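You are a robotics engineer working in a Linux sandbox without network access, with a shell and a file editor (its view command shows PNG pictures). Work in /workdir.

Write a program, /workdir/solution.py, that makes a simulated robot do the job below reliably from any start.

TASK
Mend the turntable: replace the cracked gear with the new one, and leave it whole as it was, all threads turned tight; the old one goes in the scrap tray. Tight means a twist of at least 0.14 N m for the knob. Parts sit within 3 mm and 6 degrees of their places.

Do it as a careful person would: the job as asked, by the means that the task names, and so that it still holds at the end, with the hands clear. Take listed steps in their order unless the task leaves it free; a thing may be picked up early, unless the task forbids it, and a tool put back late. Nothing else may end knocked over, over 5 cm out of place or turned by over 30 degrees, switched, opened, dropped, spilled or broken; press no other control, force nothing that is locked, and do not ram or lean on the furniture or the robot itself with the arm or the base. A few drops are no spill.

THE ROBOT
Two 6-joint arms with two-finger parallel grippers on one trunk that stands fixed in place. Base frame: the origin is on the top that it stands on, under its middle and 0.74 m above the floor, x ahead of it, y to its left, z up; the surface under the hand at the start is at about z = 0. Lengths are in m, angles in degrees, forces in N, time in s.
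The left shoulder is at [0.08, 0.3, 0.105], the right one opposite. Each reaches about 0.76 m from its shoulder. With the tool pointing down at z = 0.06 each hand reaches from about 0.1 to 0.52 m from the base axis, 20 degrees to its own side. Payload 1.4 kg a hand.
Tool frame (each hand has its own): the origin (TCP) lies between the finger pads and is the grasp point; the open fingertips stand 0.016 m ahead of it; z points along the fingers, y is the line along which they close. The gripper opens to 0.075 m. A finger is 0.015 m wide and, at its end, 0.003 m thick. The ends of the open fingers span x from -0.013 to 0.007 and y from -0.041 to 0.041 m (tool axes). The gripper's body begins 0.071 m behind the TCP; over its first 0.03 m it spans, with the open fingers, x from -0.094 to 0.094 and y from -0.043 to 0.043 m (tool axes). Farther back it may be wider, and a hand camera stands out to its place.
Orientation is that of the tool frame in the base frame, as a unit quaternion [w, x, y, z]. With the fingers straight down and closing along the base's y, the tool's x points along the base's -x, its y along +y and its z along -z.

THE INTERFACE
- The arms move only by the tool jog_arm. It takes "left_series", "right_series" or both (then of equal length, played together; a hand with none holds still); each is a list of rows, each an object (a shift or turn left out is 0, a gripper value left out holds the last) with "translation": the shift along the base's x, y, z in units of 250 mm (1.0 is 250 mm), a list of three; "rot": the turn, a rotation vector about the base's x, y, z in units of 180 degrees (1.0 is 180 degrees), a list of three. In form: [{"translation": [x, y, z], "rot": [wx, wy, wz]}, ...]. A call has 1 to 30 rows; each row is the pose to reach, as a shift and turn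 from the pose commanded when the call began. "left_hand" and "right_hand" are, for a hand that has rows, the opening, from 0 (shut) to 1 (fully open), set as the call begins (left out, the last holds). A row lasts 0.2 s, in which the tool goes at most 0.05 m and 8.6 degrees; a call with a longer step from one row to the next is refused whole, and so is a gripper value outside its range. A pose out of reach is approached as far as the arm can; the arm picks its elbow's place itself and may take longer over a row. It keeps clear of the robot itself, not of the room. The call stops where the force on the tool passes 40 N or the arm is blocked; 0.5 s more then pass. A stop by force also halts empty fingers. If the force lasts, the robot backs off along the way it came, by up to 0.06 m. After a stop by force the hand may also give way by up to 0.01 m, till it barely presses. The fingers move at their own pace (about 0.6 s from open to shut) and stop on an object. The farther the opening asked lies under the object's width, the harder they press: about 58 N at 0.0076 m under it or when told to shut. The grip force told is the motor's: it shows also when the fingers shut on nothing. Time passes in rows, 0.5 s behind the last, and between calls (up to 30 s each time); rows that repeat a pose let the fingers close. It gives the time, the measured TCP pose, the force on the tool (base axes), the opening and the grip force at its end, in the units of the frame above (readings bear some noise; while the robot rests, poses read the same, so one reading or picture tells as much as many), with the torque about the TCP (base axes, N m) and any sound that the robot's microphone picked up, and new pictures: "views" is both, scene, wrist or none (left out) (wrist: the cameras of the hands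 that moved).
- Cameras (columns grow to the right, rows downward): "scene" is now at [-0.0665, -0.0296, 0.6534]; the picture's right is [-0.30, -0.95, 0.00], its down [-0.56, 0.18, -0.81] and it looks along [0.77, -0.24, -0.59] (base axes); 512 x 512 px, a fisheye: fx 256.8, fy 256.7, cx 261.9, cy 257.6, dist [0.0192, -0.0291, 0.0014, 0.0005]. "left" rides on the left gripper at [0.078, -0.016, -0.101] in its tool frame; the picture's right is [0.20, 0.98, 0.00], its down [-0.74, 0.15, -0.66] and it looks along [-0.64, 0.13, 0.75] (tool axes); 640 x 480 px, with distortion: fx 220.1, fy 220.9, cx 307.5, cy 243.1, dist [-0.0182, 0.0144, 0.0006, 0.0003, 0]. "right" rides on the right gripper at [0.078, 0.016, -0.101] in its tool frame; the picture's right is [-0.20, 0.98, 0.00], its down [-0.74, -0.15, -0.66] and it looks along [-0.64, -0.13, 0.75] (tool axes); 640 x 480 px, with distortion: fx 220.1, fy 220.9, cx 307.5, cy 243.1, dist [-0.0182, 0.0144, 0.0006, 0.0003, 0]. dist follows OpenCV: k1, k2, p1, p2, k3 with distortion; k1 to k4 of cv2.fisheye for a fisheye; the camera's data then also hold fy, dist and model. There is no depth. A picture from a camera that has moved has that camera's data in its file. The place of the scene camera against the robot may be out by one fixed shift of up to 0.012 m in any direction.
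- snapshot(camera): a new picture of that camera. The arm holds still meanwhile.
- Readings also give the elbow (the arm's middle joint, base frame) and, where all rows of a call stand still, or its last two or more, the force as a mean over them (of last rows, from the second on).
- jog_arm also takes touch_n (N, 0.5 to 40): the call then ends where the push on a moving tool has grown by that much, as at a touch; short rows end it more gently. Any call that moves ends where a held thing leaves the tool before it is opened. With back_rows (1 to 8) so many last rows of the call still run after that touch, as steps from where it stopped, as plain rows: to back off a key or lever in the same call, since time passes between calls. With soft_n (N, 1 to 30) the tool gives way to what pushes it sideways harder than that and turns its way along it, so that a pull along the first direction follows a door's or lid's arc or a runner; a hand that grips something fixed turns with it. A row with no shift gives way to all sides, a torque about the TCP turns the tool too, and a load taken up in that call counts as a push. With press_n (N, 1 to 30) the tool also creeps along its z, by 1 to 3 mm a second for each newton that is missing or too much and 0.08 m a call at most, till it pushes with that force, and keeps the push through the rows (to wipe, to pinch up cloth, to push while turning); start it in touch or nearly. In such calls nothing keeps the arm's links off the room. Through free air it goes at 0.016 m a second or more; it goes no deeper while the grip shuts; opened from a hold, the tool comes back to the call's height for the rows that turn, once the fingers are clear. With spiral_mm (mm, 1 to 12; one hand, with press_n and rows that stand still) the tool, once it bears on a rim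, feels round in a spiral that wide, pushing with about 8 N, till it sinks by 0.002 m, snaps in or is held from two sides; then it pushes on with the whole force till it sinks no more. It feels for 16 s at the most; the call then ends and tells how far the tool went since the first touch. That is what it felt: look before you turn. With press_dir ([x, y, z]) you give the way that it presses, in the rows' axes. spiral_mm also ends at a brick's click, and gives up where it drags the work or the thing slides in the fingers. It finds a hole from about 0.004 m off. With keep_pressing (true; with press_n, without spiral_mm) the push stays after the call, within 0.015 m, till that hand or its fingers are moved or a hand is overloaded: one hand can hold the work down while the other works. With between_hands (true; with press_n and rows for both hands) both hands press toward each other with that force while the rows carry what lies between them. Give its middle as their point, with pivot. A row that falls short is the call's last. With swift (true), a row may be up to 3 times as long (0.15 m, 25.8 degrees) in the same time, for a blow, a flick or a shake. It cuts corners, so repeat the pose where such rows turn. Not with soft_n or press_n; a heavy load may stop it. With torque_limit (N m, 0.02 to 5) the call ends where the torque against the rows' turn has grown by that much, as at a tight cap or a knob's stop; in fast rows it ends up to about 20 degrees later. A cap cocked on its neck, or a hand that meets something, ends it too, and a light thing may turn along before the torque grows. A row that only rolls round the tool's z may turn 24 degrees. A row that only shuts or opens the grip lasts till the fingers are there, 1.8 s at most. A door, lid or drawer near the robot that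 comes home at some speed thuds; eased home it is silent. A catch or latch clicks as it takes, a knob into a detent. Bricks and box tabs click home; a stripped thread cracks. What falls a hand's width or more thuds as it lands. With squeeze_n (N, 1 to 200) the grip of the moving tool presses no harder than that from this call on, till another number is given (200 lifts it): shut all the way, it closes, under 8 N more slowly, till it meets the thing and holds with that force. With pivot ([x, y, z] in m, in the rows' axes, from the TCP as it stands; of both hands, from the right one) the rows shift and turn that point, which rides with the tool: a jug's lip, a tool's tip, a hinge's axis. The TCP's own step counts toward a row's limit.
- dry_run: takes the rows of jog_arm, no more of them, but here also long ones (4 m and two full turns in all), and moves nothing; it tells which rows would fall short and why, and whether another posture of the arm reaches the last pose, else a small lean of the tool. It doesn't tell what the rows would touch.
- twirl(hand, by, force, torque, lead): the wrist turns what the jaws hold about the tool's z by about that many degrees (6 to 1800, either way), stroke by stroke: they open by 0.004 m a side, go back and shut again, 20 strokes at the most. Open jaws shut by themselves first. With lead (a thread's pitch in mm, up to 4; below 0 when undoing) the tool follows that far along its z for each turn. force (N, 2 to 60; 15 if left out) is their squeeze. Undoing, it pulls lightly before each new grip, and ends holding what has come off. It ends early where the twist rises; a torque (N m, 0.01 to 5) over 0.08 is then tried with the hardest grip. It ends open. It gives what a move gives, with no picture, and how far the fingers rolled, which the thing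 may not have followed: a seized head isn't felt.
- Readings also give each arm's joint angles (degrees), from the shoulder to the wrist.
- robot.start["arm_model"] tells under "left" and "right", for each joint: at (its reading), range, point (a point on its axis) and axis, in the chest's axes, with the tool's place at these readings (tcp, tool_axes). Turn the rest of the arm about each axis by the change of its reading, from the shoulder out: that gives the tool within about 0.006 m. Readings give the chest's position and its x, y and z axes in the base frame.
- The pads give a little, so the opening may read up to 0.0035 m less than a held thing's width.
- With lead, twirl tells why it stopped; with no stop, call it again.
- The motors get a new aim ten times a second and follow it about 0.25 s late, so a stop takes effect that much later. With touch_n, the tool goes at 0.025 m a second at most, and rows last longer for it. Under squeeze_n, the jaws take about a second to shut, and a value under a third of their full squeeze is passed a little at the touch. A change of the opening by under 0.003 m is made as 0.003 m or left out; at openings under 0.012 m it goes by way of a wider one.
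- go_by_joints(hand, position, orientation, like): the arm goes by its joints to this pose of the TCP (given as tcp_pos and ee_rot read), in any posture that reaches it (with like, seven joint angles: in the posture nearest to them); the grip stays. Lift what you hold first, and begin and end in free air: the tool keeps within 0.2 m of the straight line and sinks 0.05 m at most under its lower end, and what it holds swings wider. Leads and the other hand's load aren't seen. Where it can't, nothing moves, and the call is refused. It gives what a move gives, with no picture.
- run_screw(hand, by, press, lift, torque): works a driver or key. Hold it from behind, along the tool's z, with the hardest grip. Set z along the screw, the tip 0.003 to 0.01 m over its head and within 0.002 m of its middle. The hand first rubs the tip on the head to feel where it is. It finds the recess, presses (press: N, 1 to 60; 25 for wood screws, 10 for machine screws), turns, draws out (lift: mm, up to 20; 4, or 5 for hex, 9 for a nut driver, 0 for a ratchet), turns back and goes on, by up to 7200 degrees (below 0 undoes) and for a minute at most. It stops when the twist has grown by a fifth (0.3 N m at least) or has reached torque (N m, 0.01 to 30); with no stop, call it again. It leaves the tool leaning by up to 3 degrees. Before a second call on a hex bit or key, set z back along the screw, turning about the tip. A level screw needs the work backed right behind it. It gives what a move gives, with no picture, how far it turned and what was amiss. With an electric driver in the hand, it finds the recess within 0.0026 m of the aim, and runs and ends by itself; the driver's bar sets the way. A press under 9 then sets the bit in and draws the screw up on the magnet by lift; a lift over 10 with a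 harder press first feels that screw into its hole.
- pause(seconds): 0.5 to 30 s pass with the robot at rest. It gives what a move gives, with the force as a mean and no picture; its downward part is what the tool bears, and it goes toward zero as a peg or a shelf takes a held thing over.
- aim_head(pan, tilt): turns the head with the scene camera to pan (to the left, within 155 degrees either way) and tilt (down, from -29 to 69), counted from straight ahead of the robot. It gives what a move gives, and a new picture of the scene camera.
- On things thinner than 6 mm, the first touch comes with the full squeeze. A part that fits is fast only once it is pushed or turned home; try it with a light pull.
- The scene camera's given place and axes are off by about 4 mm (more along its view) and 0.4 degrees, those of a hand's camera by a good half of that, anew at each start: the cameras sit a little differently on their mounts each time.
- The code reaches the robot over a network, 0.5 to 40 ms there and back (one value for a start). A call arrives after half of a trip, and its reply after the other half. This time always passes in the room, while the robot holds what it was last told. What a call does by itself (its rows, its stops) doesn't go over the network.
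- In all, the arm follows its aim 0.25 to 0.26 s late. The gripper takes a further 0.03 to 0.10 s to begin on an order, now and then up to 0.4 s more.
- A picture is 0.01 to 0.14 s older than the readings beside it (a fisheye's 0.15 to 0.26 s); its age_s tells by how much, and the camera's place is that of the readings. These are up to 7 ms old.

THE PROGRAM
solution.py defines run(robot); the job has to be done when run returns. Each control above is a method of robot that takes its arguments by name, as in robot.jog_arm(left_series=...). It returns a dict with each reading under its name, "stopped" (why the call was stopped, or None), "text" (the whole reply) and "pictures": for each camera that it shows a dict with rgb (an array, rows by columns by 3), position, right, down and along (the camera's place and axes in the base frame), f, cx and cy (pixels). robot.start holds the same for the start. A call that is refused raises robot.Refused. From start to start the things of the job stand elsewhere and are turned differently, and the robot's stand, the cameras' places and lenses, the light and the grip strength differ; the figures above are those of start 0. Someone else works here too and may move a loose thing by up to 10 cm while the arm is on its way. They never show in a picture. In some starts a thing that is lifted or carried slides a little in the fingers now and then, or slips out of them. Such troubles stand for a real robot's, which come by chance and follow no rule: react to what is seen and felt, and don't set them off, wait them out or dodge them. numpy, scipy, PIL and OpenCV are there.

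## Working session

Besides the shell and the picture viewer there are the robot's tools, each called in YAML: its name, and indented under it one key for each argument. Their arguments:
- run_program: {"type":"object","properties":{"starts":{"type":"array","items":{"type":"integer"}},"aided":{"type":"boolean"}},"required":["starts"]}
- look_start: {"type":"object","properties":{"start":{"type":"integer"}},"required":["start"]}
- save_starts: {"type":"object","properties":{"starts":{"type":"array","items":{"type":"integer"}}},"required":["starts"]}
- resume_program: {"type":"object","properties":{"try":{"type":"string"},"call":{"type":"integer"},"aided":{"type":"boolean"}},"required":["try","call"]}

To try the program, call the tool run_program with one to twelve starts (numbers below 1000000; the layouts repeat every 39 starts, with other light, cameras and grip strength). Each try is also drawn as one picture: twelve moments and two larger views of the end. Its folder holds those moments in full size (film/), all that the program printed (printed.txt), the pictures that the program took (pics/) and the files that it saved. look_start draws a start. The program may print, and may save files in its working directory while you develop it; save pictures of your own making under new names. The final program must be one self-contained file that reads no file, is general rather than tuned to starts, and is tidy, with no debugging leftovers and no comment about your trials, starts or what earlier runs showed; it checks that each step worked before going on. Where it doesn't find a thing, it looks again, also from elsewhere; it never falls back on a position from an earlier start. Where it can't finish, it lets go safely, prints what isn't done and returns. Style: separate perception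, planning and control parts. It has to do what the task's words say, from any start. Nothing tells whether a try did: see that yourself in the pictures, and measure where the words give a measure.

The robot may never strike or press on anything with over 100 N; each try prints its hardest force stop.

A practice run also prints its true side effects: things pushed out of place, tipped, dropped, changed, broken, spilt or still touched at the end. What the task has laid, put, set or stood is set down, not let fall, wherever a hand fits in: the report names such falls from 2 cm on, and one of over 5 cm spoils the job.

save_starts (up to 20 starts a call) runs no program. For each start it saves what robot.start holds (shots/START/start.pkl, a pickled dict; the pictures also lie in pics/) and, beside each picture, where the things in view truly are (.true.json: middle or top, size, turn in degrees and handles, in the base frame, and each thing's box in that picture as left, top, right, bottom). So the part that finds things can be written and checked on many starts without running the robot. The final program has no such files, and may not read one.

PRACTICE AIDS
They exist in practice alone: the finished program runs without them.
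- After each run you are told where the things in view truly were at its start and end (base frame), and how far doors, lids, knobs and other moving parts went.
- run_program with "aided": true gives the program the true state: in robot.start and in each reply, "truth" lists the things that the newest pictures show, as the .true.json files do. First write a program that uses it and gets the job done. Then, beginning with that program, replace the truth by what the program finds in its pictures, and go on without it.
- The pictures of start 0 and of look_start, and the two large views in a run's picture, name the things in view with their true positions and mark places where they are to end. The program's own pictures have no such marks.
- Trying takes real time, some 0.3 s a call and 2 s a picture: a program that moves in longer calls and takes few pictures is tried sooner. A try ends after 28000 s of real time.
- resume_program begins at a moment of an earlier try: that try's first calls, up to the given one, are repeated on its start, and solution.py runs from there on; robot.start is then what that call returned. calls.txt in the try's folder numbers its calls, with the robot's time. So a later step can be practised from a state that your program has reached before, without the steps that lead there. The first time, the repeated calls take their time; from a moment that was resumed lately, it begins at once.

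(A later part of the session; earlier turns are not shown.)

run_program:
  starts: [120,121,122,123,127,128,129,130]
  aided: true

```text
start 120: the program ran to its end; ended at 389 s after 294 calls; force stops 0; side effects: none; picture: runs/033_start120/film.png
truly, at the start (base frame, m): new gear middle [0.258, -0.307, 0.01], turned -74.0 degrees; marker platter middle [0.277, -0.1, 0.077], turned -90.0 degrees; knob middle [0.277, -0.1, 0.098], turned -90.0 degrees; scrap tray top [0.371, -0.312, 0.004], turned -87.0 degrees; scrap tray middle [0.371, -0.312, 0.014], turned -87.0 degrees; leaflet middle [0.567, -0.188, 0.133], turned -83.0 degrees; rubber pad middle [0.367, -0.535, 0.012], turned -75.0 degrees; toothed rack middle [0.282, -0.576, 0.017], turned -85.0 degrees; pinion middle [0.217, -0.54, 0.009], turned 0.0 degrees; gripper finger middle [0.377, -0.615, 0.043], turned -100.0 degrees; servo middle [0.215, -0.62, 0.025], turned -78.0 degrees
truly, at the end (base frame, m): idler wheel middle [0.277, -0.136, 0.047], turned -90.0 degrees; new gear middle [0.258, -0.307, 0.01], turned -74.0 degrees; marker platter middle [0.277, -0.1, 0.077], turned -90.0 degrees; knob middle [0.277, -0.1, 0.098], turned 122.0 degrees; scrap tray top [0.371, -0.312, 0.004], turned -87.0 degrees; scrap tray middle [0.371, -0.312, 0.014], turned -87.0 degrees; rubber pad middle [0.367, -0.535, 0.012], turned -75.0 degrees; leaflet middle [0.567, -0.188, 0.133], turned -83.0 degrees; pinion middle [0.217, -0.54, 0.009], turned 0.0 degrees; toothed rack middle [0.282, -0.576, 0.017], turned -85.0 degrees; gripper finger middle [0.377, -0.615, 0.043], turned -100.0 degrees; servo middle [0.215, -0.62, 0.025], turned -78.0 degrees
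Trouble at 'put the knob aside': the knob slipped out of the fingers.
The turntable is mended.

start 121: the program ran to its end; ended at 499 s after 447 calls; force stops 0; side effects: none; picture: runs/033_start121/film.png
truly, at the start (base frame, m): new gear middle [0.369, -0.099, 0.01], turned -174.0 degrees; marker platter middle [0.227, -0.1, 0.077], turned -90.0 degrees; knob middle [0.227, -0.1, 0.098], turned -90.0 degrees; scrap tray top [0.309, -0.319, 0.004], turned -71.0 degrees; scrap tray middle [0.309, -0.319, 0.014], turned -71.0 degrees; leaflet middle [0.537, -0.207, 0.133], turned -87.0 degrees; rubber pad middle [0.317, -0.535, 0.012], turned -75.0 degrees; gripper finger middle [0.327, -0.615, 0.043], turned -100.0 degrees; toothed rack middle [0.232, -0.576, 0.017], turned -85.0 degrees; pinion middle [0.167, -0.54, 0.009], turned 0.0 degrees; servo middle [0.165, -0.62, 0.025], turned -78.0 degrees
truly, at the end (base frame, m): idler wheel middle [0.227, -0.136, 0.047], turned -90.0 degrees; new gear middle [0.369, -0.099, 0.01], turned -174.0 degrees; marker platter middle [0.227, -0.1, 0.077], turned -90.0 degrees; knob middle [0.118, -0.117, 0.013], turned -140.0 degrees; scrap tray top [0.309, -0.319, 0.004], turned -71.0 degrees; scrap tray middle [0.309, -0.319, 0.014], turned -71.0 degrees; leaflet middle [0.537, -0.207, 0.133], turned -87.0 degrees; rubber pad middle [0.317, -0.535, 0.012], turned -75.0 degrees; toothed rack middle [0.232, -0.576, 0.017], turned -85.0 degrees; pinion middle [0.167, -0.54, 0.009], turned 0.0 degrees; gripper finger middle [0.327, -0.615, 0.043], turned -100.0 degrees; servo middle [0.165, -0.62, 0.025], turned -78.0 degrees
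Trouble at 'put the knob aside': the knob slipped out of the fingers.
Trouble at 'screw the knob on tight': the knob was not found at rest within reach.
Trouble at 'screw the knob on tight': the knob was not found at rest within reach.
Trouble at 'screw the knob on tight': the knob was not found at rest within reach.
Trouble at 'screw the knob on tight': the knob was not found at rest within reach.
Trouble at 'screw the knob on tight': the knob was not found at rest within reach.
Trouble at 'screw the knob on tight': the knob was not found at rest within reach.
Not done: screw the knob on tight, check the turntable.

start 122: the program ran to its end; ended at 514 s after 561 calls; force stops 0; side effects: none; picture: runs/033_start122/film.png
truly, at the start (base frame, m): new gear middle [0.303, -0.28, 0.01], turned 138.0 degrees; marker platter middle [0.277, -0.1, 0.077], turned -90.0 degrees; knob middle [0.277, -0.1, 0.098], turned -90.0 degrees; scrap tray top [0.436, -0.301, 0.004], turned -67.0 degrees; scrap tray middle [0.436, -0.301, 0.014], turned -67.0 degrees; rubber pad middle [0.367, -0.535, 0.012], turned -75.0 degrees; leaflet middle [0.518, 0.003, 0.133], turned -91.0 degrees; toothed rack middle [0.282, -0.576, 0.017], turned -85.0 degrees; pinion middle [0.217, -0.54, 0.009], turned 0.0 degrees; gripper finger middle [0.377, -0.615, 0.043], turned -100.0 degrees; servo middle [0.215, -0.62, 0.025], turned -78.0 degrees
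truly, at the end (base frame, m): idler wheel middle [0.277, -0.136, 0.047], turned -90.0 degrees; new gear middle [0.303, -0.28, 0.01], turned 138.0 degrees; marker platter middle [0.277, -0.1, 0.077], turned -90.0 degrees; knob middle [0.321, -0.088, 0.082], turned 175.0 degrees; scrap tray top [0.436, -0.301, 0.004], turned -67.0 degrees; scrap tray middle [0.436, -0.301, 0.014], turned -67.0 degrees; rubber pad middle [0.367, -0.535, 0.012], turned -75.0 degrees; pinion middle [0.217, -0.54, 0.009], turned 0.0 degrees; toothed rack middle [0.282, -0.576, 0.017], turned -85.0 degrees; leaflet middle [0.518, 0.003, 0.133], turned -91.0 degrees; gripper finger middle [0.377, -0.615, 0.043], turned -100.0 degrees; servo middle [0.215, -0.62, 0.025], turned -78.0 degrees
Trouble at 'put the knob aside': the knob slipped out of the fingers.
Trouble at 'put the knob aside': the knob was not found at rest within reach.
Trouble at 'put the knob aside': the knob was not found at rest within reach.
Trouble at 'put the knob aside': the knob was not found at rest within reach.
Trouble at 'put the knob aside': the knob was not found at rest within reach.
Trouble at 'put the knob aside': the knob was not found at rest within reach.
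Not done: put the knob aside, screw the knob on tight, check the turntable.

start 123: the program ran to its end; ended at 463 s after 330 calls; force stops 0; side effects: none; picture: runs/033_start123/film.png
truly, at the start (base frame, m): new gear middle [0.278, -0.373, 0.01], turned 117.0 degrees; marker platter middle [0.267, -0.158, 0.077], turned -45.0 degrees; knob middle [0.267, -0.158, 0.098], turned -45.0 degrees; scrap tray top [0.485, -0.244, 0.004], turned -45.0 degrees; scrap tray middle [0.485, -0.244, 0.014], turned -45.0 degrees; pinion middle [0.535, -0.511, 0.009], turned 45.0 degrees; rubber pad middle [0.638, -0.402, 0.012], turned -30.0 degrees; leaflet middle [0.375, 0.086, 0.133], turned -39.0 degrees; gripper finger middle [0.701, -0.451, 0.043], turned -55.0 degrees
truly, at the end (base frame, m): new gear middle [0.278, -0.373, 0.01], turned 117.0 degrees; marker platter middle [0.267, -0.158, 0.077], turned -45.0 degrees; knob middle [0.267, -0.158, 0.098], turned 101.0 degrees; scrap tray top [0.485, -0.244, 0.004], turned -45.0 degrees; scrap tray middle [0.485, -0.244, 0.014], turned -45.0 degrees; leaflet middle [0.375, 0.086, 0.133], turned -39.0 degrees; rubber pad middle [0.638, -0.402, 0.012], turned -30.0 degrees; servo middle [0.591, -0.569, 0.025], turned -33.0 degrees
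Trouble at 'put the knob aside': the knob slipped out of the fingers.
The turntable is mended.

start 127: the program ran to its end; ended at 412 s after 311 calls; force stops 0; side effects: none; picture: runs/033_start127/film.png
truly, at the start (base frame, m): new gear middle [0.274, -0.381, 0.01], turned 72.0 degrees; marker platter middle [0.267, -0.158, 0.077], turned -45.0 degrees; knob middle [0.267, -0.158, 0.098], turned -45.0 degrees; scrap tray top [0.413, -0.304, 0.004], turned -66.0 degrees; scrap tray middle [0.413, -0.304, 0.014], turned -66.0 degrees; pinion middle [0.535, -0.511, 0.009], turned 45.0 degrees; rubber pad middle [0.638, -0.402, 0.012], turned -30.0 degrees; toothed rack middle [0.606, -0.491, 0.017], turned -40.0 degrees; leaflet middle [0.52, -0.004, 0.133], turned -52.0 degrees; servo middle [0.591, -0.569, 0.025], turned -33.0 degrees; gripper finger middle [0.701, -0.451, 0.043], turned -55.0 degrees
truly, at the end (base frame, m): new gear middle [0.274, -0.381, 0.01], turned 72.0 degrees; marker platter middle [0.267, -0.157, 0.077], turned -39.0 degrees; knob middle [0.267, -0.158, 0.098], turned 102.0 degrees; scrap tray top [0.413, -0.304, 0.004], turned -66.0 degrees; scrap tray middle [0.413, -0.304, 0.014], turned -66.0 degrees; leaflet middle [0.52, -0.004, 0.133], turned -52.0 degrees; rubber pad middle [0.638, -0.402, 0.012], turned -30.0 degrees; servo middle [0.591, -0.569, 0.025], turned -33.0 degrees
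Trouble at 'put the knob aside': the knob slipped out of the fingers.
Trouble at 'check the turntable': the platter or the knob doesn't sit in its place.
Trouble at 'check the turntable': the platter or the knob doesn't sit in its place.
Trouble at 'check the turntable': the platter or the knob doesn't sit in its place.
Trouble at 'check the turntable': the platter or the knob doesn't sit in its place.
Trouble at 'check the turntable': the platter or the knob doesn't sit in its place.
Trouble at 'check the turntable': the platter or the knob doesn't sit in its place.
Not done: check the turntable.

start 128: the program ran to its end; ended at 356 s after 259 calls; force stops 0; side effects: none; picture: runs/033_start128/film.png
truly, at the start (base frame, m): new gear middle [0.291, -0.388, 0.01], turned -155.0 degrees; marker platter middle [0.267, -0.158, 0.077], turned -45.0 degrees; knob middle [0.267, -0.158, 0.098], turned -45.0 degrees; scrap tray top [0.434, -0.333, 0.004], turned -158.0 degrees; scrap tray middle [0.434, -0.333, 0.014], turned -158.0 degrees; pinion middle [0.535, -0.511, 0.009], turned 45.0 degrees; rubber pad middle [0.638, -0.402, 0.012], turned -30.0 degrees; leaflet middle [0.556, -0.051, 0.133], turned -64.0 degrees; servo middle [0.591, -0.569, 0.025], turned -33.0 degrees; gripper finger middle [0.701, -0.451, 0.043], turned -55.0 degrees
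truly, at the end (base frame, m): new gear middle [0.291, -0.388, 0.01], turned -155.0 degrees; marker platter middle [0.267, -0.158, 0.077], turned -45.0 degrees; knob middle [0.267, -0.158, 0.098], turned -151.0 degrees; scrap tray top [0.434, -0.333, 0.004], turned -158.0 degrees; scrap tray middle [0.434, -0.333, 0.014], turned -158.0 degrees; leaflet middle [0.556, -0.051, 0.133], turned -64.0 degrees; pinion middle [0.535, -0.511, 0.009], turned 45.0 degrees; rubber pad middle [0.638, -0.402, 0.012], turned -30.0 degrees; servo middle [0.591, -0.569, 0.025], turned -33.0 degrees
Trouble at 'put the knob aside': the knob slipped out of the fingers.
The turntable is mended.

start 129: the program ran to its end; ended at 1568 s after 1455 calls; force stops 0; side effects: none; picture: runs/033_start129/film.png
truly, at the start (base frame, m): new gear middle [0.127, -0.187, 0.01], turned 117.0 degrees; marker platter middle [0.277, -0.1, 0.077], turned -90.0 degrees; knob middle [0.277, -0.1, 0.098], turned -90.0 degrees; scrap tray top [0.308, -0.297, 0.004], turned -98.0 degrees; scrap tray middle [0.308, -0.297, 0.014], turned -98.0 degrees; leaflet middle [0.54, -0.207, 0.133], turned -82.0 degrees; rubber pad middle [0.367, -0.535, 0.012], turned -75.0 degrees; toothed rack middle [0.282, -0.576, 0.017], turned -85.0 degrees; pinion middle [0.217, -0.54, 0.009], turned 0.0 degrees; gripper finger middle [0.377, -0.615, 0.043], turned -100.0 degrees; servo middle [0.215, -0.62, 0.025], turned -78.0 degrees
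truly, at the end (base frame, m): idler wheel middle [0.277, -0.136, 0.047], turned -90.0 degrees; new gear middle [0.14, -0.278, 0.01], turned 120.0 degrees; marker platter middle [0.277, -0.1, 0.077], turned -90.0 degrees; knob middle [0.143, -0.109, 0.011], turned 37.0 degrees; scrap tray top [0.308, -0.297, 0.004], turned -98.0 degrees; scrap tray middle [0.308, -0.297, 0.014], turned -98.0 degrees; leaflet middle [0.54, -0.207, 0.133], turned -82.0 degrees; rubber pad middle [0.367, -0.535, 0.012], turned -75.0 degrees; pinion middle [0.217, -0.54, 0.009], turned 0.0 degrees; toothed rack middle [0.282, -0.576, 0.017], turned -85.0 degrees; gripper finger middle [0.377, -0.615, 0.043], turned -100.0 degrees; servo middle [0.215, -0.62, 0.025], turned -78.0 degrees
Trouble at 'put the knob aside': the knob slipped out of the fingers.
Trouble at 'put the knob aside': the knob was not found at rest within reach.
Trouble at 'put the knob aside': the knob was not found at rest within reach.
Trouble at 'put the knob aside': the knob was not found at rest within reach.
Trouble at 'put the knob aside': the knob was not found at rest within reach.
Trouble at 'screw the knob on tight': there is no way to bring the knob to the spindle.
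Trouble at 'screw the knob on tight': there is no way to bring the knob to the spindle.
Trouble at 'screw the knob on tight': there is no way to bring the knob to the spindle.
Trouble at 'screw the knob on tight': there is no way to bring the knob to the spindle.
Trouble at 'screw the knob on tight': there is no way to bring the knob to the spindle.
Trouble at 'screw the knob on tight': there is no way to bring the knob to the spindle.
Not done: screw the knob on tight, check the turntable.

start 130: the program ran to its end; ended at 420 s after 346 calls; force stops 0; side effects: none; picture: runs/033_start130/film.png
truly, at the start (base frame, m): new gear middle [0.16, 0.218, 0.01], turned -36.0 degrees; marker platter middle [0.277, 0.4, 0.077], turned -90.0 degrees; knob middle [0.277, 0.4, 0.098], turned -90.0 degrees; scrap tray top [0.328, 0.188, 0.004], turned -78.0 degrees; slotted cover middle [0.392, -0.28, 0.004], turned -88.0 degrees; leaflet middle [0.596, -0.28, 0.133], turned -90.0 degrees; gripper finger middle [0.377, -0.115, 0.043], turned -100.0 degrees; toothed rack middle [0.302, -0.484, 0.017], turned 95.0 degrees; servo middle [0.215, -0.12, 0.025], turned -78.0 degrees; rubber pad middle [0.367, -0.035, 0.012], turned -75.0 degrees; toothed rack middle [0.282, -0.076, 0.017], turned -85.0 degrees; pinion middle [0.217, -0.04, 0.009], turned 0.0 degrees; leaflet middle [0.541, 0.465, 0.133], turned -95.0 degrees; scrap tray middle [0.328, 0.188, 0.014], turned -78.0 degrees
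truly, at the end (base frame, m): new gear middle [0.16, 0.218, 0.01], turned -36.0 degrees; marker platter middle [0.277, 0.4, 0.077], turned -90.0 degrees; scrap tray top [0.328, 0.188, 0.004], turned -78.0 degrees; slotted cover middle [0.392, -0.28, 0.004], turned -88.0 degrees; scrap tray middle [0.328, 0.188, 0.014], turned -78.0 degrees; leaflet middle [0.596, -0.28, 0.133], turned -90.0 degrees; gripper finger middle [0.377, -0.115, 0.043], turned -100.0 degrees; toothed rack middle [0.302, -0.484, 0.017], turned 95.0 degrees; servo middle [0.215, -0.12, 0.025], turned -78.0 degrees; rubber pad middle [0.367, -0.035, 0.012], turned -75.0 degrees; toothed rack middle [0.282, -0.076, 0.017], turned -85.0 degrees; leaflet middle [0.541, 0.465, 0.133], turned -95.0 degrees; pinion middle [0.217, -0.04, 0.009], turned 0.0 degrees
Trouble at 'put the knob aside': the knob slipped out of the fingers.
Trouble at 'put the knob aside': the knob was not found at rest within reach.
Trouble at 'put the knob aside': the knob was not found at rest within reach.
Trouble at 'put the knob aside': the knob was not found at rest within reach.
Trouble at 'put the knob aside': the knob was not found at rest within reach.
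Trouble at 'put the knob aside': the knob was not found at rest within reach.
Not done: put the knob aside, screw the knob on tight, check the turntable.
```

```bash
cd /workdir && ls && wc -l src/*.py && cat tools/mk.sh && cat tools/x8.py && for s in 121 122 129; do echo "== $s"; grep -E '^> (DROP|INSP|grip|measure)|SETBACK' runs/033_start$s/dev.txt | cut -c1-200 | tail -25; cat runs/033_start$s/printed.txt | tail -5; done
```

```text
__pycache__
bak
pics
resume.txt
runs
shots
solution.py
src
start0
tools
view
   46 src/10_head.py
  122 src/20_geom.py
   78 src/30_camera.py
   72 src/32_pattern.py
  207 src/34_find.py
   77 src/40_work.py
   87 src/50_arm.py
  176 src/55_plan.py
  120 src/60_control.py
  218 src/70_handler.py
  370 src/80_task.py
 1573 total
#!/bin/bash
cd /workdir
if [ $# -gt 0 ]; then cat src/*.py tools/dev.py "$@" > solution.py; else cat src/*.py > solution.py; fi
mkdir -p /tmp/chk && cd /tmp/chk && python3 -c "import runpy; runpy.run_path('/workdir/solution.py')['run']; print('built')"
_rise=Handler.rise; _dropped=set()
def _truth(self):
    t=self.robot.thing('knob'); return t and (t['centre'],t['yaw'],t['tilt'])
def _rise2(self,least=0.03):
    if self.load and self.load.kind is KNOB:
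        key=gap(self.load.pose.p,self.work.housing.p)<0.02
        if key and key not in _dropped:
            _dropped.add(key); h=self.hand
            h.glide([h.tool.shifted(UP*(0.02+0.015*np.random.rand()))],pace=0.008); self.check_load()
            h.set_fingers(h.width+0.007); h.set_fingers(0); h.look(); say('> DROPPED',key,_truth(self)); self.check_load()
    return _rise(self,least)
Handler.rise=_rise2
_ins=Handler.inspect
def _ins2(self,knob):
    r=_ins(self,knob); say('> INSPECT',r,'tilt %.0f way %.0f'%(knob.pose.tilt,heading(knob.pose.R[:,2])),knob.pose.apply(UP*0.0105),_truth(self)); return r
Handler.inspect=_ins2
# short job: the knob off and on again
_steps=Repair.steps
Repair.steps=lambda self:[s for s in _steps(self) if 'knob' in s[0] or 'survey' in s[0] or 'check' in s[0]]
== 121
> INSPECT True tilt 53 way 6 [ 0.1095 -0.1182  0.0127] ([0.118, -0.117, 0.013], -140.0, 53)
> measure knob False [101.1 -119.0 6.4 | 6.0 53.0 -0.0] ([0.118, -0.117, 0.013], -140.0, 53)
> INSPECT True tilt 53 way 6 [ 0.1098 -0.1188  0.0127] ([0.118, -0.117, 0.013], -140.0, 53)
> measure knob False [101.4 -119.6 6.4 | 6.0 53.0 -0.0] ([0.118, -0.117, 0.013], -140.0, 53)
>> SETBACK 252 the knob was not found at rest within reach
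> INSPECT True tilt 53 way 6 [ 0.1095 -0.1182  0.0127] ([0.118, -0.117, 0.013], -140.0, 53)
> measure knob False [101.2 -119.0 6.4 | 6.0 53.0 -0.0] ([0.118, -0.117, 0.013], -140.0, 53)
> INSPECT True tilt 53 way 6 [ 0.1098 -0.1185  0.0127] ([0.118, -0.117, 0.013], -140.0, 53)
> measure knob False [101.5 -119.3 6.4 | 6.0 53.0 -0.0] ([0.118, -0.117, 0.013], -140.0, 53)
>> SETBACK 301 the knob was not found at rest within reach
> INSPECT True tilt 53 way 6 [ 0.1097 -0.1182  0.0127] ([0.118, -0.117, 0.013], -140.0, 53)
> measure knob False [101.3 -119.1 6.4 | 6.0 53.0 -0.0] ([0.118, -0.117, 0.013], -140.0, 53)
> INSPECT True tilt 53 way 6 [ 0.1097 -0.1185  0.0127] ([0.118, -0.117, 0.013], -140.0, 53)
> measure knob False [101.3 -119.4 6.4 | 6.0 53.0 -0.0] ([0.118, -0.117, 0.013], -140.0, 53)
>> SETBACK 348 the knob was not found at rest within reach
> INSPECT True tilt 53 way 6 [ 0.1098 -0.1181  0.0127] ([0.118, -0.117, 0.013], -140.0, 53)
> measure knob False [101.4 -119.0 6.4 | 6.0 53.0 -0.0] ([0.118, -0.117, 0.013], -140.0, 53)
> INSPECT True tilt 53 way 6 [ 0.1096 -0.1184  0.0127] ([0.118, -0.117, 0.013], -140.0, 53)
> measure knob False [101.3 -119.3 6.4 | 6.0 53.0 -0.0] ([0.118, -0.117, 0.013], -140.0, 53)
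>> SETBACK 395 the knob was not found at rest within reach
> INSPECT True tilt 53 way 6 [ 0.1097 -0.1182  0.0127] ([0.118, -0.117, 0.013], -140.0, 53)
> measure knob False [101.3 -119.1 6.4 | 6.0 53.0 -0.0] ([0.118, -0.117, 0.013], -140.0, 53)
> INSPECT True tilt 53 way 6 [ 0.1096 -0.1186  0.0127] ([0.118, -0.117, 0.013], -140.0, 53)
> measure knob False [101.3 -119.5 6.4 | 6.0 53.0 -0.0] ([0.118, -0.117, 0.013], -140.0, 53)
>> SETBACK 442 the knob was not found at rest within reach
Trouble at 'screw the knob on tight': the knob was not found at rest within reach.
Trouble at 'screw the knob on tight': the knob was not found at rest within reach.
Trouble at 'screw the knob on tight': the knob was not found at rest within reach.
Trouble at 'screw the knob on tight': the knob was not found at rest within reach.
Not done: screw the knob on tight, check the turntable.
== 122
> measure knob True [329.5 -86.3 92.2 | 0.0 0.0 0.0] ([0.321, -0.088, 0.082], 175.0, 180)
> measure knob False [329.5 -86.3 92.2 | 0.0 0.0 0.0] ([0.321, -0.088, 0.082], 175.0, 180)
> measure knob True [329.2 -86.7 92.2 | 0.0 0.0 0.0] ([0.321, -0.088, 0.082], 175.0, 180)
> measure knob False [329.2 -86.7 92.2 | 0.0 0.0 0.0] ([0.321, -0.088, 0.082], 175.0, 180)
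> measure knob True [329.3 -86.8 92.2 | 0.0 0.0 0.0] ([0.321, -0.088, 0.082], 175.0, 180)
> measure knob False [329.3 -86.8 92.2 | 0.0 0.0 0.0] ([0.321, -0.088, 0.082], 175.0, 180)
> measure knob True [329.4 -86.8 92.2 | 0.0 0.0 0.0] ([0.321, -0.088, 0.082], 175.0, 180)
> measure knob False [329.4 -86.8 92.2 | 0.0 0.0 0.0] ([0.321, -0.088, 0.082], 175.0, 180)
> measure knob True [329.7 -86.6 92.2 | 0.0 0.0 0.0] ([0.321, -0.088, 0.082], 175.0, 180)
> measure knob False [329.7 -86.6 92.2 | 0.0 0.0 0.0] ([0.321, -0.088, 0.082], 175.0, 180)
> measure knob True [328.7 -85.3 92.1 | 0.0 0.0 0.0] ([0.321, -0.088, 0.082], 175.0, 180)
> measure knob False [328.7 -85.3 92.1 | 0.0 0.0 0.0] ([0.321, -0.088, 0.082], 175.0, 180)
> measure knob True [329.0 -85.8 92.1 | 0.0 0.0 0.0] ([0.321, -0.088, 0.082], 175.0, 180)
> measure knob False [329.0 -85.8 92.1 | 0.0 0.0 0.0] ([0.321, -0.088, 0.082], 175.0, 180)
> measure knob True [329.0 -85.9 92.1 | 0.0 0.0 0.0] ([0.321, -0.088, 0.082], 175.0, 180)
> measure knob False [329.0 -85.9 92.1 | 0.0 0.0 0.0] ([0.321, -0.088, 0.082], 175.0, 180)
> measure knob True [328.5 -85.4 92.1 | 0.0 0.0 0.0] ([0.321, -0.088, 0.082], 175.0, 180)
> measure knob False [328.5 -85.4 92.1 | 0.0 0.0 0.0] ([0.321, -0.088, 0.082], 175.0, 180)
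> measure knob True [329.2 -86.1 92.2 | 0.0 0.0 0.0] ([0.321, -0.088, 0.082], 175.0, 180)
> measure knob False [329.2 -86.1 92.2 | 0.0 0.0 0.0] ([0.321, -0.088, 0.082], 175.0, 180)
> measure knob True [329.4 -87.0 92.2 | 0.0 0.0 0.0] ([0.321, -0.088, 0.082], 175.0, 180)
> measure knob False [329.4 -87.0 92.2 | 0.0 0.0 0.0] ([0.321, -0.088, 0.082], 175.0, 180)
> measure knob True [329.1 -85.7 92.2 | 0.0 0.0 0.0] ([0.321, -0.088, 0.082], 175.0, 180)
> measure knob False [329.1 -85.7 92.2 | 0.0 0.0 0.0] ([0.321, -0.088, 0.082], 175.0, 180)
>> SETBACK 557 the knob was not found at rest within reach
Trouble at 'put the knob aside': the knob was not found at rest within reach.
Trouble at 'put the knob aside': the knob was not found at rest within reach.
Trouble at 'put the knob aside': the knob was not found at rest within reach.
Trouble at 'put the knob aside': the knob was not found at rest within reach.
Not done: put the knob aside, screw the knob on tight, check the turntable.
== 129
> INSPECT True tilt 180 way 0 [ 0.1373 -0.1144  0.0095] ([0.134, -0.115, 0.011], -171.0, 180)
> measure knob True [140.7 -112.4 20.5 | 0.0 0.0 0.0] ([0.134, -0.115, 0.011], -171.0, 180)
> measure knob True [140.1 -112.8 20.2 | 0.0 0.0 0.0] ([0.134, -0.115, 0.011], -171.0, 180)
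> grip knob True [-2.5 -1.4 -0.5 | 43.1 27.9 24.3] at [140.5 -109.4 62.2 | -0.0 -0.3 1.2] ([0.135, -0.11, 0.052], -171.0, 179)
> grip knob True [-2.8 -0.8 -0.6 | 43.1 27.9 24.3] at [148.6 -81.2 62.0 | 25.3 43.1 -44.8] ([0.145, -0.088, 0.056], -146.0, 122)
> measure knob True [146.8 -114.1 0.0 | 0.0 0.0 0.0] ([0.143, -0.112, 0.011], -117.0, 180)
> INSPECT True tilt 180 way 0 [ 0.1465 -0.1111  0.0095] ([0.143, -0.112, 0.011], -117.0, 180)
> measure knob True [150.3 -109.5 20.6 | 0.0 0.0 0.0] ([0.143, -0.112, 0.011], -117.0, 180)
> measure knob True [149.2 -110.0 20.1 | 0.0 0.0 0.0] ([0.143, -0.112, 0.011], -117.0, 180)
> grip knob True [-2.4 -1.4 -0.1 | 41.0 28.7 23.4] at [150.4 -107.8 62.7 | -0.1 -0.2 0.9] ([0.145, -0.108, 0.053], -117.0, 179)
> grip knob True [-3.3 -0.6 -0.5 | 41.0 28.7 23.4] at [149.6 -82.0 61.7 | 26.8 44.3 -44.1] ([0.145, -0.089, 0.056], -55.0, 122)
> measure knob True [145.6 -111.4 0.0 | 0.0 0.0 0.0] ([0.142, -0.109, 0.011], -72.0, 180)
> INSPECT True tilt 180 way 0 [ 0.1456 -0.1086  0.0095] ([0.142, -0.109, 0.011], -72.0, 180)
> measure knob True [149.1 -106.5 20.5 | 0.0 0.0 0.0] ([0.142, -0.109, 0.011], -72.0, 180)
> measure knob True [148.6 -107.6 20.2 | 0.0 0.0 0.0] ([0.142, -0.109, 0.011], -72.0, 180)
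> grip knob True [-2.6 -1.6 0.3 | 41.7 28.3 23.4] at [148.2 -104.9 61.5 | 0.1 -0.2 0.7] ([0.143, -0.106, 0.052], -72.0, 179)
> grip knob True [-3.5 -0.5 -0.1 | 41.7 28.3 23.4] at [149.2 -82.0 61.5 | 26.5 44.1 -43.8] ([0.145, -0.089, 0.055], -20.0, 121)
> measure knob True [147.8 -116.2 0.0 | 0.0 0.0 0.0] ([0.144, -0.114, 0.011], -11.0, 180)
> INSPECT True tilt 180 way 0 [ 0.1479 -0.1134  0.0095] ([0.144, -0.114, 0.011], -11.0, 180)
> measure knob True [151.2 -111.5 20.5 | 0.0 0.0 0.0] ([0.144, -0.114, 0.011], -11.0, 180)
> measure knob True [151.1 -112.4 20.3 | 0.0 0.0 0.0] ([0.144, -0.114, 0.011], -11.0, 180)
> grip knob True [-1.8 -1.8 -0.3 | 40.4 28.8 22.7] at [150.3 -110.4 61.8 | 0.1 -0.0 0.7] ([0.145, -0.111, 0.052], -10.0, 179)
> grip knob True [-2.8 -0.7 -0.7 | 40.4 28.8 22.7] at [149.2 -81.8 62.1 | 27.8 44.8 -43.1] ([0.145, -0.088, 0.056], 18.0, 122)
> measure knob True [146.0 -110.7 0.0 | 0.0 0.0 0.0] ([0.143, -0.109, 0.011], 37.0, 180)
>> SETBACK 1451 there is no way to bring the knob to the spindle
Trouble at 'screw the knob on tight': there is no way to bring the knob to the spindle.
Trouble at 'screw the knob on tight': there is no way to bring the knob to the spindle.
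Trouble at 'screw the knob on tight': there is no way to bring the knob to the spindle.
Trouble at 'screw the knob on tight': there is no way to bring the knob to the spindle.
Not done: screw the knob on tight, check the turntable.
```

```bash
cd /workdir && cat src/10_head.py src/20_geom.py src/30_camera.py src/32_pattern.py
```

```text
"""Replace the cracked gear of the marker turntable.

Lengths are in metres and angles in degrees. A part's frame lies in the middle of its underside, z up.
"""
from contextlib import suppress
from dataclasses import dataclass
from functools import cached_property, lru_cache
from itertools import chain

import cv2
import numpy as np
from scipy import ndimage
from scipy.optimize import least_squares
from scipy.spatial.transform import Rotation


@dataclass(frozen=True)
class Kind:
    """The measures of a round part."""
    radius: float
    height: float
    face: float       # height of the plane by which the cameras find it
    held: float       # height of the tool's origin when it is gripped
    width: float      # between the fingers
    seat: float       # height of its underside on the turntable


KNOB = Kind(radius=0.015, height=0.021, face=0.0155, held=0.023, width=0.029, seat=0.088)
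PLATTER = Kind(radius=0.072, height=0.021, face=0.0055, held=0.025, width=0.040, seat=0.066)
GEAR = Kind(radius=0.028, height=0.020, face=0.010, held=0.028, width=0.022, seat=0.046)

TEETH = 26
TOOTH_PITCH = 360 / TEETH
MARKER_RING, MARKER_SIDE = 0.0484, 0.0237
MARKER_CODES = (
    "01110 10010 10010 11101 10010", "10010 10010 00001 00001 10010",
    "11101 10010 10010 10010 11101", "00001 10010 00001 11101 11101",
    "01110 11101 10010 01110 00001", "10010 11101 00001 10010 00001",
    "11101 11101 10010 00001 00001", "00001 01110 00001 01110 10010")
SPINDLE_TOP, GEAR_TRAIN_TOP = 0.096, 0.056
THREAD_PITCH = 0.001
HOUSING = (0.070, 0.085, 0.036)    # half its length, half its width, its height
FLANGES = (0.035, 0.105, 0.005)
TRAY = (0.055, 0.050, 0.028)
TRAY_FLOOR = 0.004
FINGERTIP = 0.016


# ---------------------------------------------------------------- geometry

UP = np.array([0.0, 0.0, 1.0])
FINGERS_DOWN = np.diag([-1.0, 1.0, -1.0])


def turn(vector):
    """Rotation matrix of a rotation vector given in degrees."""
    return cv2.Rodrigues(np.radians(np.asarray(vector, float)))[0]


def turn_vector(matrix):
    return np.degrees(Rotation.from_matrix(matrix).as_rotvec())


def wrap(angle, period=360.0):
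    return (angle + period / 2) % period - period / 2


def direction(angle):
    """Level unit vectors at these headings."""
    a = np.radians(angle)
    return np.stack([np.cos(a), np.sin(a), 0 * a], -1)


def heading(vector):
    return float(np.degrees(np.arctan2(vector[1], vector[0])))


def at_height(point, z):
    return np.array([point[0], point[1], z], float)


class Pose:
    """A rigid frame: origin p and axes R."""

    def __init__(self, p=(0, 0, 0), R=None):
        self.p = np.array(p, float)
        self.R = np.eye(3) if R is None else np.array(R, float)

    def __matmul__(self, other):
        return Pose(self.p + self.R @ other.p, self.R @ other.R)

    def inverse(self):
        return Pose(-self.R.T @ self.p, self.R.T)

    def apply(self, points):
        return np.asarray(points, float) @ self.R.T + self.p

    def shifted(self, shift):
        return Pose(self.p + shift, self.R)

    def turned(self, vector):
        return Pose(self.p, turn(vector) @ self.R)

    def towards(self, other, share):
        return Pose(self.p + share * (other.p - self.p),
                    turn(share * turn_vector(other.R @ self.R.T)) @ self.R)

    def angle(self, other):
        return float(np.linalg.norm(turn_vector(other.R @ self.R.T)))

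    @property
    def yaw(self):
        return heading([self.R[0, 0] + self.R[1, 1], self.R[1, 0] - self.R[0, 1]])

    @property
    def tilt(self):
        return float(np.degrees(np.arccos(np.clip(self.R[2, 2], -1, 1))))


def level(point, yaw=0.0):
    return Pose(point, turn(UP * yaw))


def fingers_down(point, yaw, lean=0.0):
    """Tool pose with the camera looking along the heading yaw; lean tips the fingers that way."""
    return Pose(point, turn(UP * yaw) @ turn([0, -lean, 0]) @ FINGERS_DOWN)


def tool_yaw(tool):
    return Pose(R=tool.R @ FINGERS_DOWN).yaw


def gap(a, b):
    """Level distance between two points."""
    return float(np.hypot(a[0] - b[0], a[1] - b[1]))


def plane_grid(frame, half, step):
    """Points of a square grid in the x-y plane of a frame; rows follow x, columns y."""
    n = int(round(half / step))
    x, y = np.mgrid[-n:n + 1, -n:n + 1] * step
    return frame.apply(np.stack([x, y, 0 * x], -1))


def cylinder(radius, *heights):
    """Points round the z axis at these heights."""
    return np.concatenate([direction(np.arange(0, 360, 10)) * radius + UP * z for z in heights])


@dataclass
class Solid:
    """An upright box, or a cylinder where only one half size is given, that reaches from the bench to a top."""
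    pose: Pose
    half: tuple
    top: float
    wall: float = np.inf    # its thickness, if it is hollow

    def outside(self, points):
        """How far points lie outside its outline; negative within it."""
        x, y, _ = np.moveaxis((points - self.pose.p) @ turn(UP * self.pose.yaw), -1, 0)
        if len(self.half) == 1:
            return np.hypot(x, y) - self.half[0]
        x, y = np.abs(x) - self.half[0], np.abs(y) - self.half[1]
        return np.hypot(np.maximum(x, 0), np.maximum(y, 0)) + np.minimum(np.maximum(x, y), 0)

    def heights(self, points):
        outside = self.outside(points)
        return self.top * ((outside < 0) & (outside > -self.wall))


# -------------------------------------------------------------- perception

class View:
    """A picture with its lens and the pose of its camera."""

    def __init__(self, picture):
        self.rgb = np.ascontiguousarray(picture["rgb"], np.uint8)
        self.red = self.rgb[..., 0].astype(np.float32)
        axes = np.array([picture["right"], picture["down"], picture["along"]], float).T
        self.told = Pose(picture["position"], Rotation.from_matrix(axes).as_matrix())
        self.pose = self.told
        self.focal = np.array([picture["f"], picture.get("fy", picture["f"])], float)
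        self.centre = np.array([picture["cx"], picture["cy"]], float)
        self.dist = np.array(picture["dist"], float)
        self.fisheye = picture.get("model") == "fisheye"
        self.shown = np.ones_like(self.red)    # zero where the robot itself may be in the way

    def project(self, points):
        """Pixels of points in the base frame; what lies behind the lens falls outside the picture."""
        x, y, z = np.moveaxis((np.asarray(points, float) - self.pose.p) @ self.pose.R, -1, 0)
        k = self.dist
        if self.fisheye:
            r = np.maximum(np.hypot(x, y), 1e-12)
            t = np.minimum(np.arctan2(r, z), 1.5)
            gain = t * (1 + k[0] * t ** 2 + k[1] * t ** 4 + k[2] * t ** 6 + k[3] * t ** 8) / r
            u, v = x * gain, y * gain
        else:
            z = np.maximum(z, 0.3 * np.hypot(x, y) + 1e-9)
            x, y = x / z, y / z
            r2 = x * x + y * y
            gain = 1 + k[0] * r2 + k[1] * r2 ** 2 + k[4] * r2 ** 3
            u = x * gain + 2 * k[2] * x * y + k[3] * (r2 + 2 * x * x)
            v = y * gain + k[2] * (r2 + 2 * y * y) + 2 * k[3] * x * y
        return np.stack([u, v], -1) * self.focal + self.centre

    def sample(self, image, points):
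        """Values of an image at the pixels of a two-dimensional array of points."""
        pixels = self.project(points).astype(np.float32)
        return cv2.remap(image, pixels[..., 0], pixels[..., 1], cv2.INTER_CUBIC)

    @cached_property
    def colours(self):
        """Masks of the colours that matter, judged against the green of the bench to cancel the camera's cast."""
        r, g, b = np.moveaxis(np.log(cv2.GaussianBlur(self.rgb.astype(np.float32), (0, 0), 0.6) + 2), -1, 0)
        red, blue, lit = r - g, b - g, np.maximum(r, g) > np.log(22)
        green = lit & (red < -0.1) & (red > -0.45) & (blue < -0.02) & (blue > -0.35)
        bench = [np.median(c[green]) for c in (red, blue, g)] if green.sum() > 2000 else (-0.23, -0.14, 4.7)
        red, blue, bright = red - bench[0], blue - bench[1], g - bench[2]
        paint = np.clip((0.31 * red - 0.55 * blue) / 0.4, 0, 1.3) * (bright > -0.3)    # the share of yellow line
        bare = np.hypot(red - 0.31 * paint, blue + 0.55 * paint) < 0.115
        masks = {"bench": bare & (bright > -0.9),
                 "white": (np.hypot(red - 0.25, blue - 0.11) < 0.18) & ~bare & (bright > -0.7),
                 "tan": (red > 0.36) & (blue < -0.2) & ~bare, "orange": (red > 0.62) & (blue < -0.35),
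                 "red": (red > 0.75) & (blue > -0.35)}
        return {name: (mask & lit).astype(np.float32) for name, mask in masks.items()}

    def hide(self, points):
        self.shown *= 1 - self.silhouette(points)

    def shows(self, point):
        return self.sample(self.shown, np.reshape(point, (1, 1, 3)))[0, 0] > 0.5

    def silhouette(self, points):
        """Mask of the pixels that a convex body through these points covers."""
        mask = np.zeros(self.red.shape, np.uint8)
        hull = cv2.convexHull(np.round(self.project(points) * 16).astype(np.int32))
        return cv2.fillConvexPoly(mask, hull, 1, cv2.LINE_8, 4).astype(np.float32)


def peak(scores):
    """Value of the highest score and its offset from the middle of the array, to a part of a cell."""
    i, j = np.unravel_index(np.argmax(scores), scores.shape)
    if not (0 < i < scores.shape[0] - 1 and 0 < j < scores.shape[1] - 1):
        return -1.0, np.zeros(2)
    fine = [0.5 * (a - c) / (a - 2 * b + c - 1e-9) for a, b, c in (scores[i - 1:i + 2, j], scores[i, j - 1:j + 2])]
    return float(scores[i, j]), np.array([i, j]) + fine - (np.array(scores.shape) - 1) / 2


MARKER_BITS = np.array([np.pad(np.pad([[int(bit) for bit in row] for row in code.split()], 1), 1, constant_values=1)
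                        for code in MARKER_CODES], float)


def draw_marker(index, x, y):
    row, column = (np.clip(np.floor((a / MARKER_SIDE + 0.5) * 7).astype(int) + 1, 0, 8) for a in (x, y))
    return MARKER_BITS[index][row, column]


def draw_teeth(index, x, y):
    centre = TOOTH_PATTERN.centres[index]
    x, y = x + centre[0], y + centre[1]
    off_tooth = np.abs(wrap(np.degrees(np.arctan2(y, x)), TOOTH_PITCH)) / TOOTH_PITCH
    return (np.hypot(x, y) < np.interp(off_tooth, [0.10, 0.22, 0.30], [0.0281, 0.0261, 0.0237])) * 1.0


class Pattern:
    """Patches on the flat face of a part, by which its pose is measured.

    Each stage gives the grid step, the search distance, the blur and the least correlation of one round of matching.
    """

    def __init__(self, centres, half, draw, stages, least, tolerance):
        self.centres, self.half, self.draw = centres, half, draw
        self.stages, self.least, self.tolerance = stages, least, tolerance

    @lru_cache(maxsize=None)
    def template(self, index, step, blur):
        n = int(self.half / step)
        x, y = np.mgrid[-4 * n - 2:4 * n + 3, -4 * n - 2:4 * n + 3] * step / 4
        return ndimage.gaussian_filter(self.draw(index, x, y), 4 * blur / step)[2::4, 2::4].astype(np.float32)

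    def match(self, view, part, step, search, blur, least):
        """The patches that lie near where this pose puts them, and their pixels."""
        points, pixels = [], []
        for index, centre in enumerate(self.centres):
            template = self.template(index, step, blur)
            grid = plane_grid(part @ Pose(centre), (len(template) // 2) * step + search, step)
            score, offset = peak(cv2.matchTemplate(view.sample(view.red, grid), template, cv2.TM_CCOEFF_NORMED))
            if score > least:
                points.append(centre)
                pixels.append(view.project(part.apply(centre + np.r_[offset * step, 0])))
        return np.array(points), np.array(pixels)

    def track(self, view, guess, stiffness=0.005):
        """Pose of the part from a close guess, or None; stiffness holds it to the guess's height and tilt."""
        def moved(x):
            return guess @ Pose(x[:3] * 1e-3, turn(x[3:]))

        def misfit(x):
            return np.r_[(view.project(moved(x).apply(points)) - pixels).ravel(), stiffness * x[2:5]]

        x = np.zeros(6)
        for stage in self.stages:
            points, pixels = self.match(view, moved(x), *stage)
            if len(points) < self.least:
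                return None
            x = least_squares(misfit, x, loss="soft_l1", f_scale=0.3).x
        errors = np.hypot(*misfit(x)[:-3].reshape(-1, 2).T)
        return moved(x) if np.sum(errors < self.tolerance) >= self.least else None


MARKER_PATTERN = Pattern(
    direction(45.0 * np.arange(8)) * MARKER_RING + UP * PLATTER.face, MARKER_SIDE / 2 + 0.002, draw_marker,
    ((0.001, 0.012, 0.0012, 0.6), (0.0005, 0.005, 0.0007, 0.75), (0.0004, 0.002, 0.0006, 0.85),
     (0.0004, 0.002, 0.0006, 0.85)), least=4, tolerance=0.4)
TOOTH_PATTERN = Pattern(
    direction(TOOTH_PITCH * np.arange(TEETH)) * 0.0255 + UP * GEAR.face, 0.005, draw_teeth,
    ((0.0004, 0.0024, 0.0006, 0.7), (0.0003, 0.0015, 0.0005, 0.75), (0.0003, 0.0012, 0.0005, 0.75)),
    least=7, tolerance=1.0)
```

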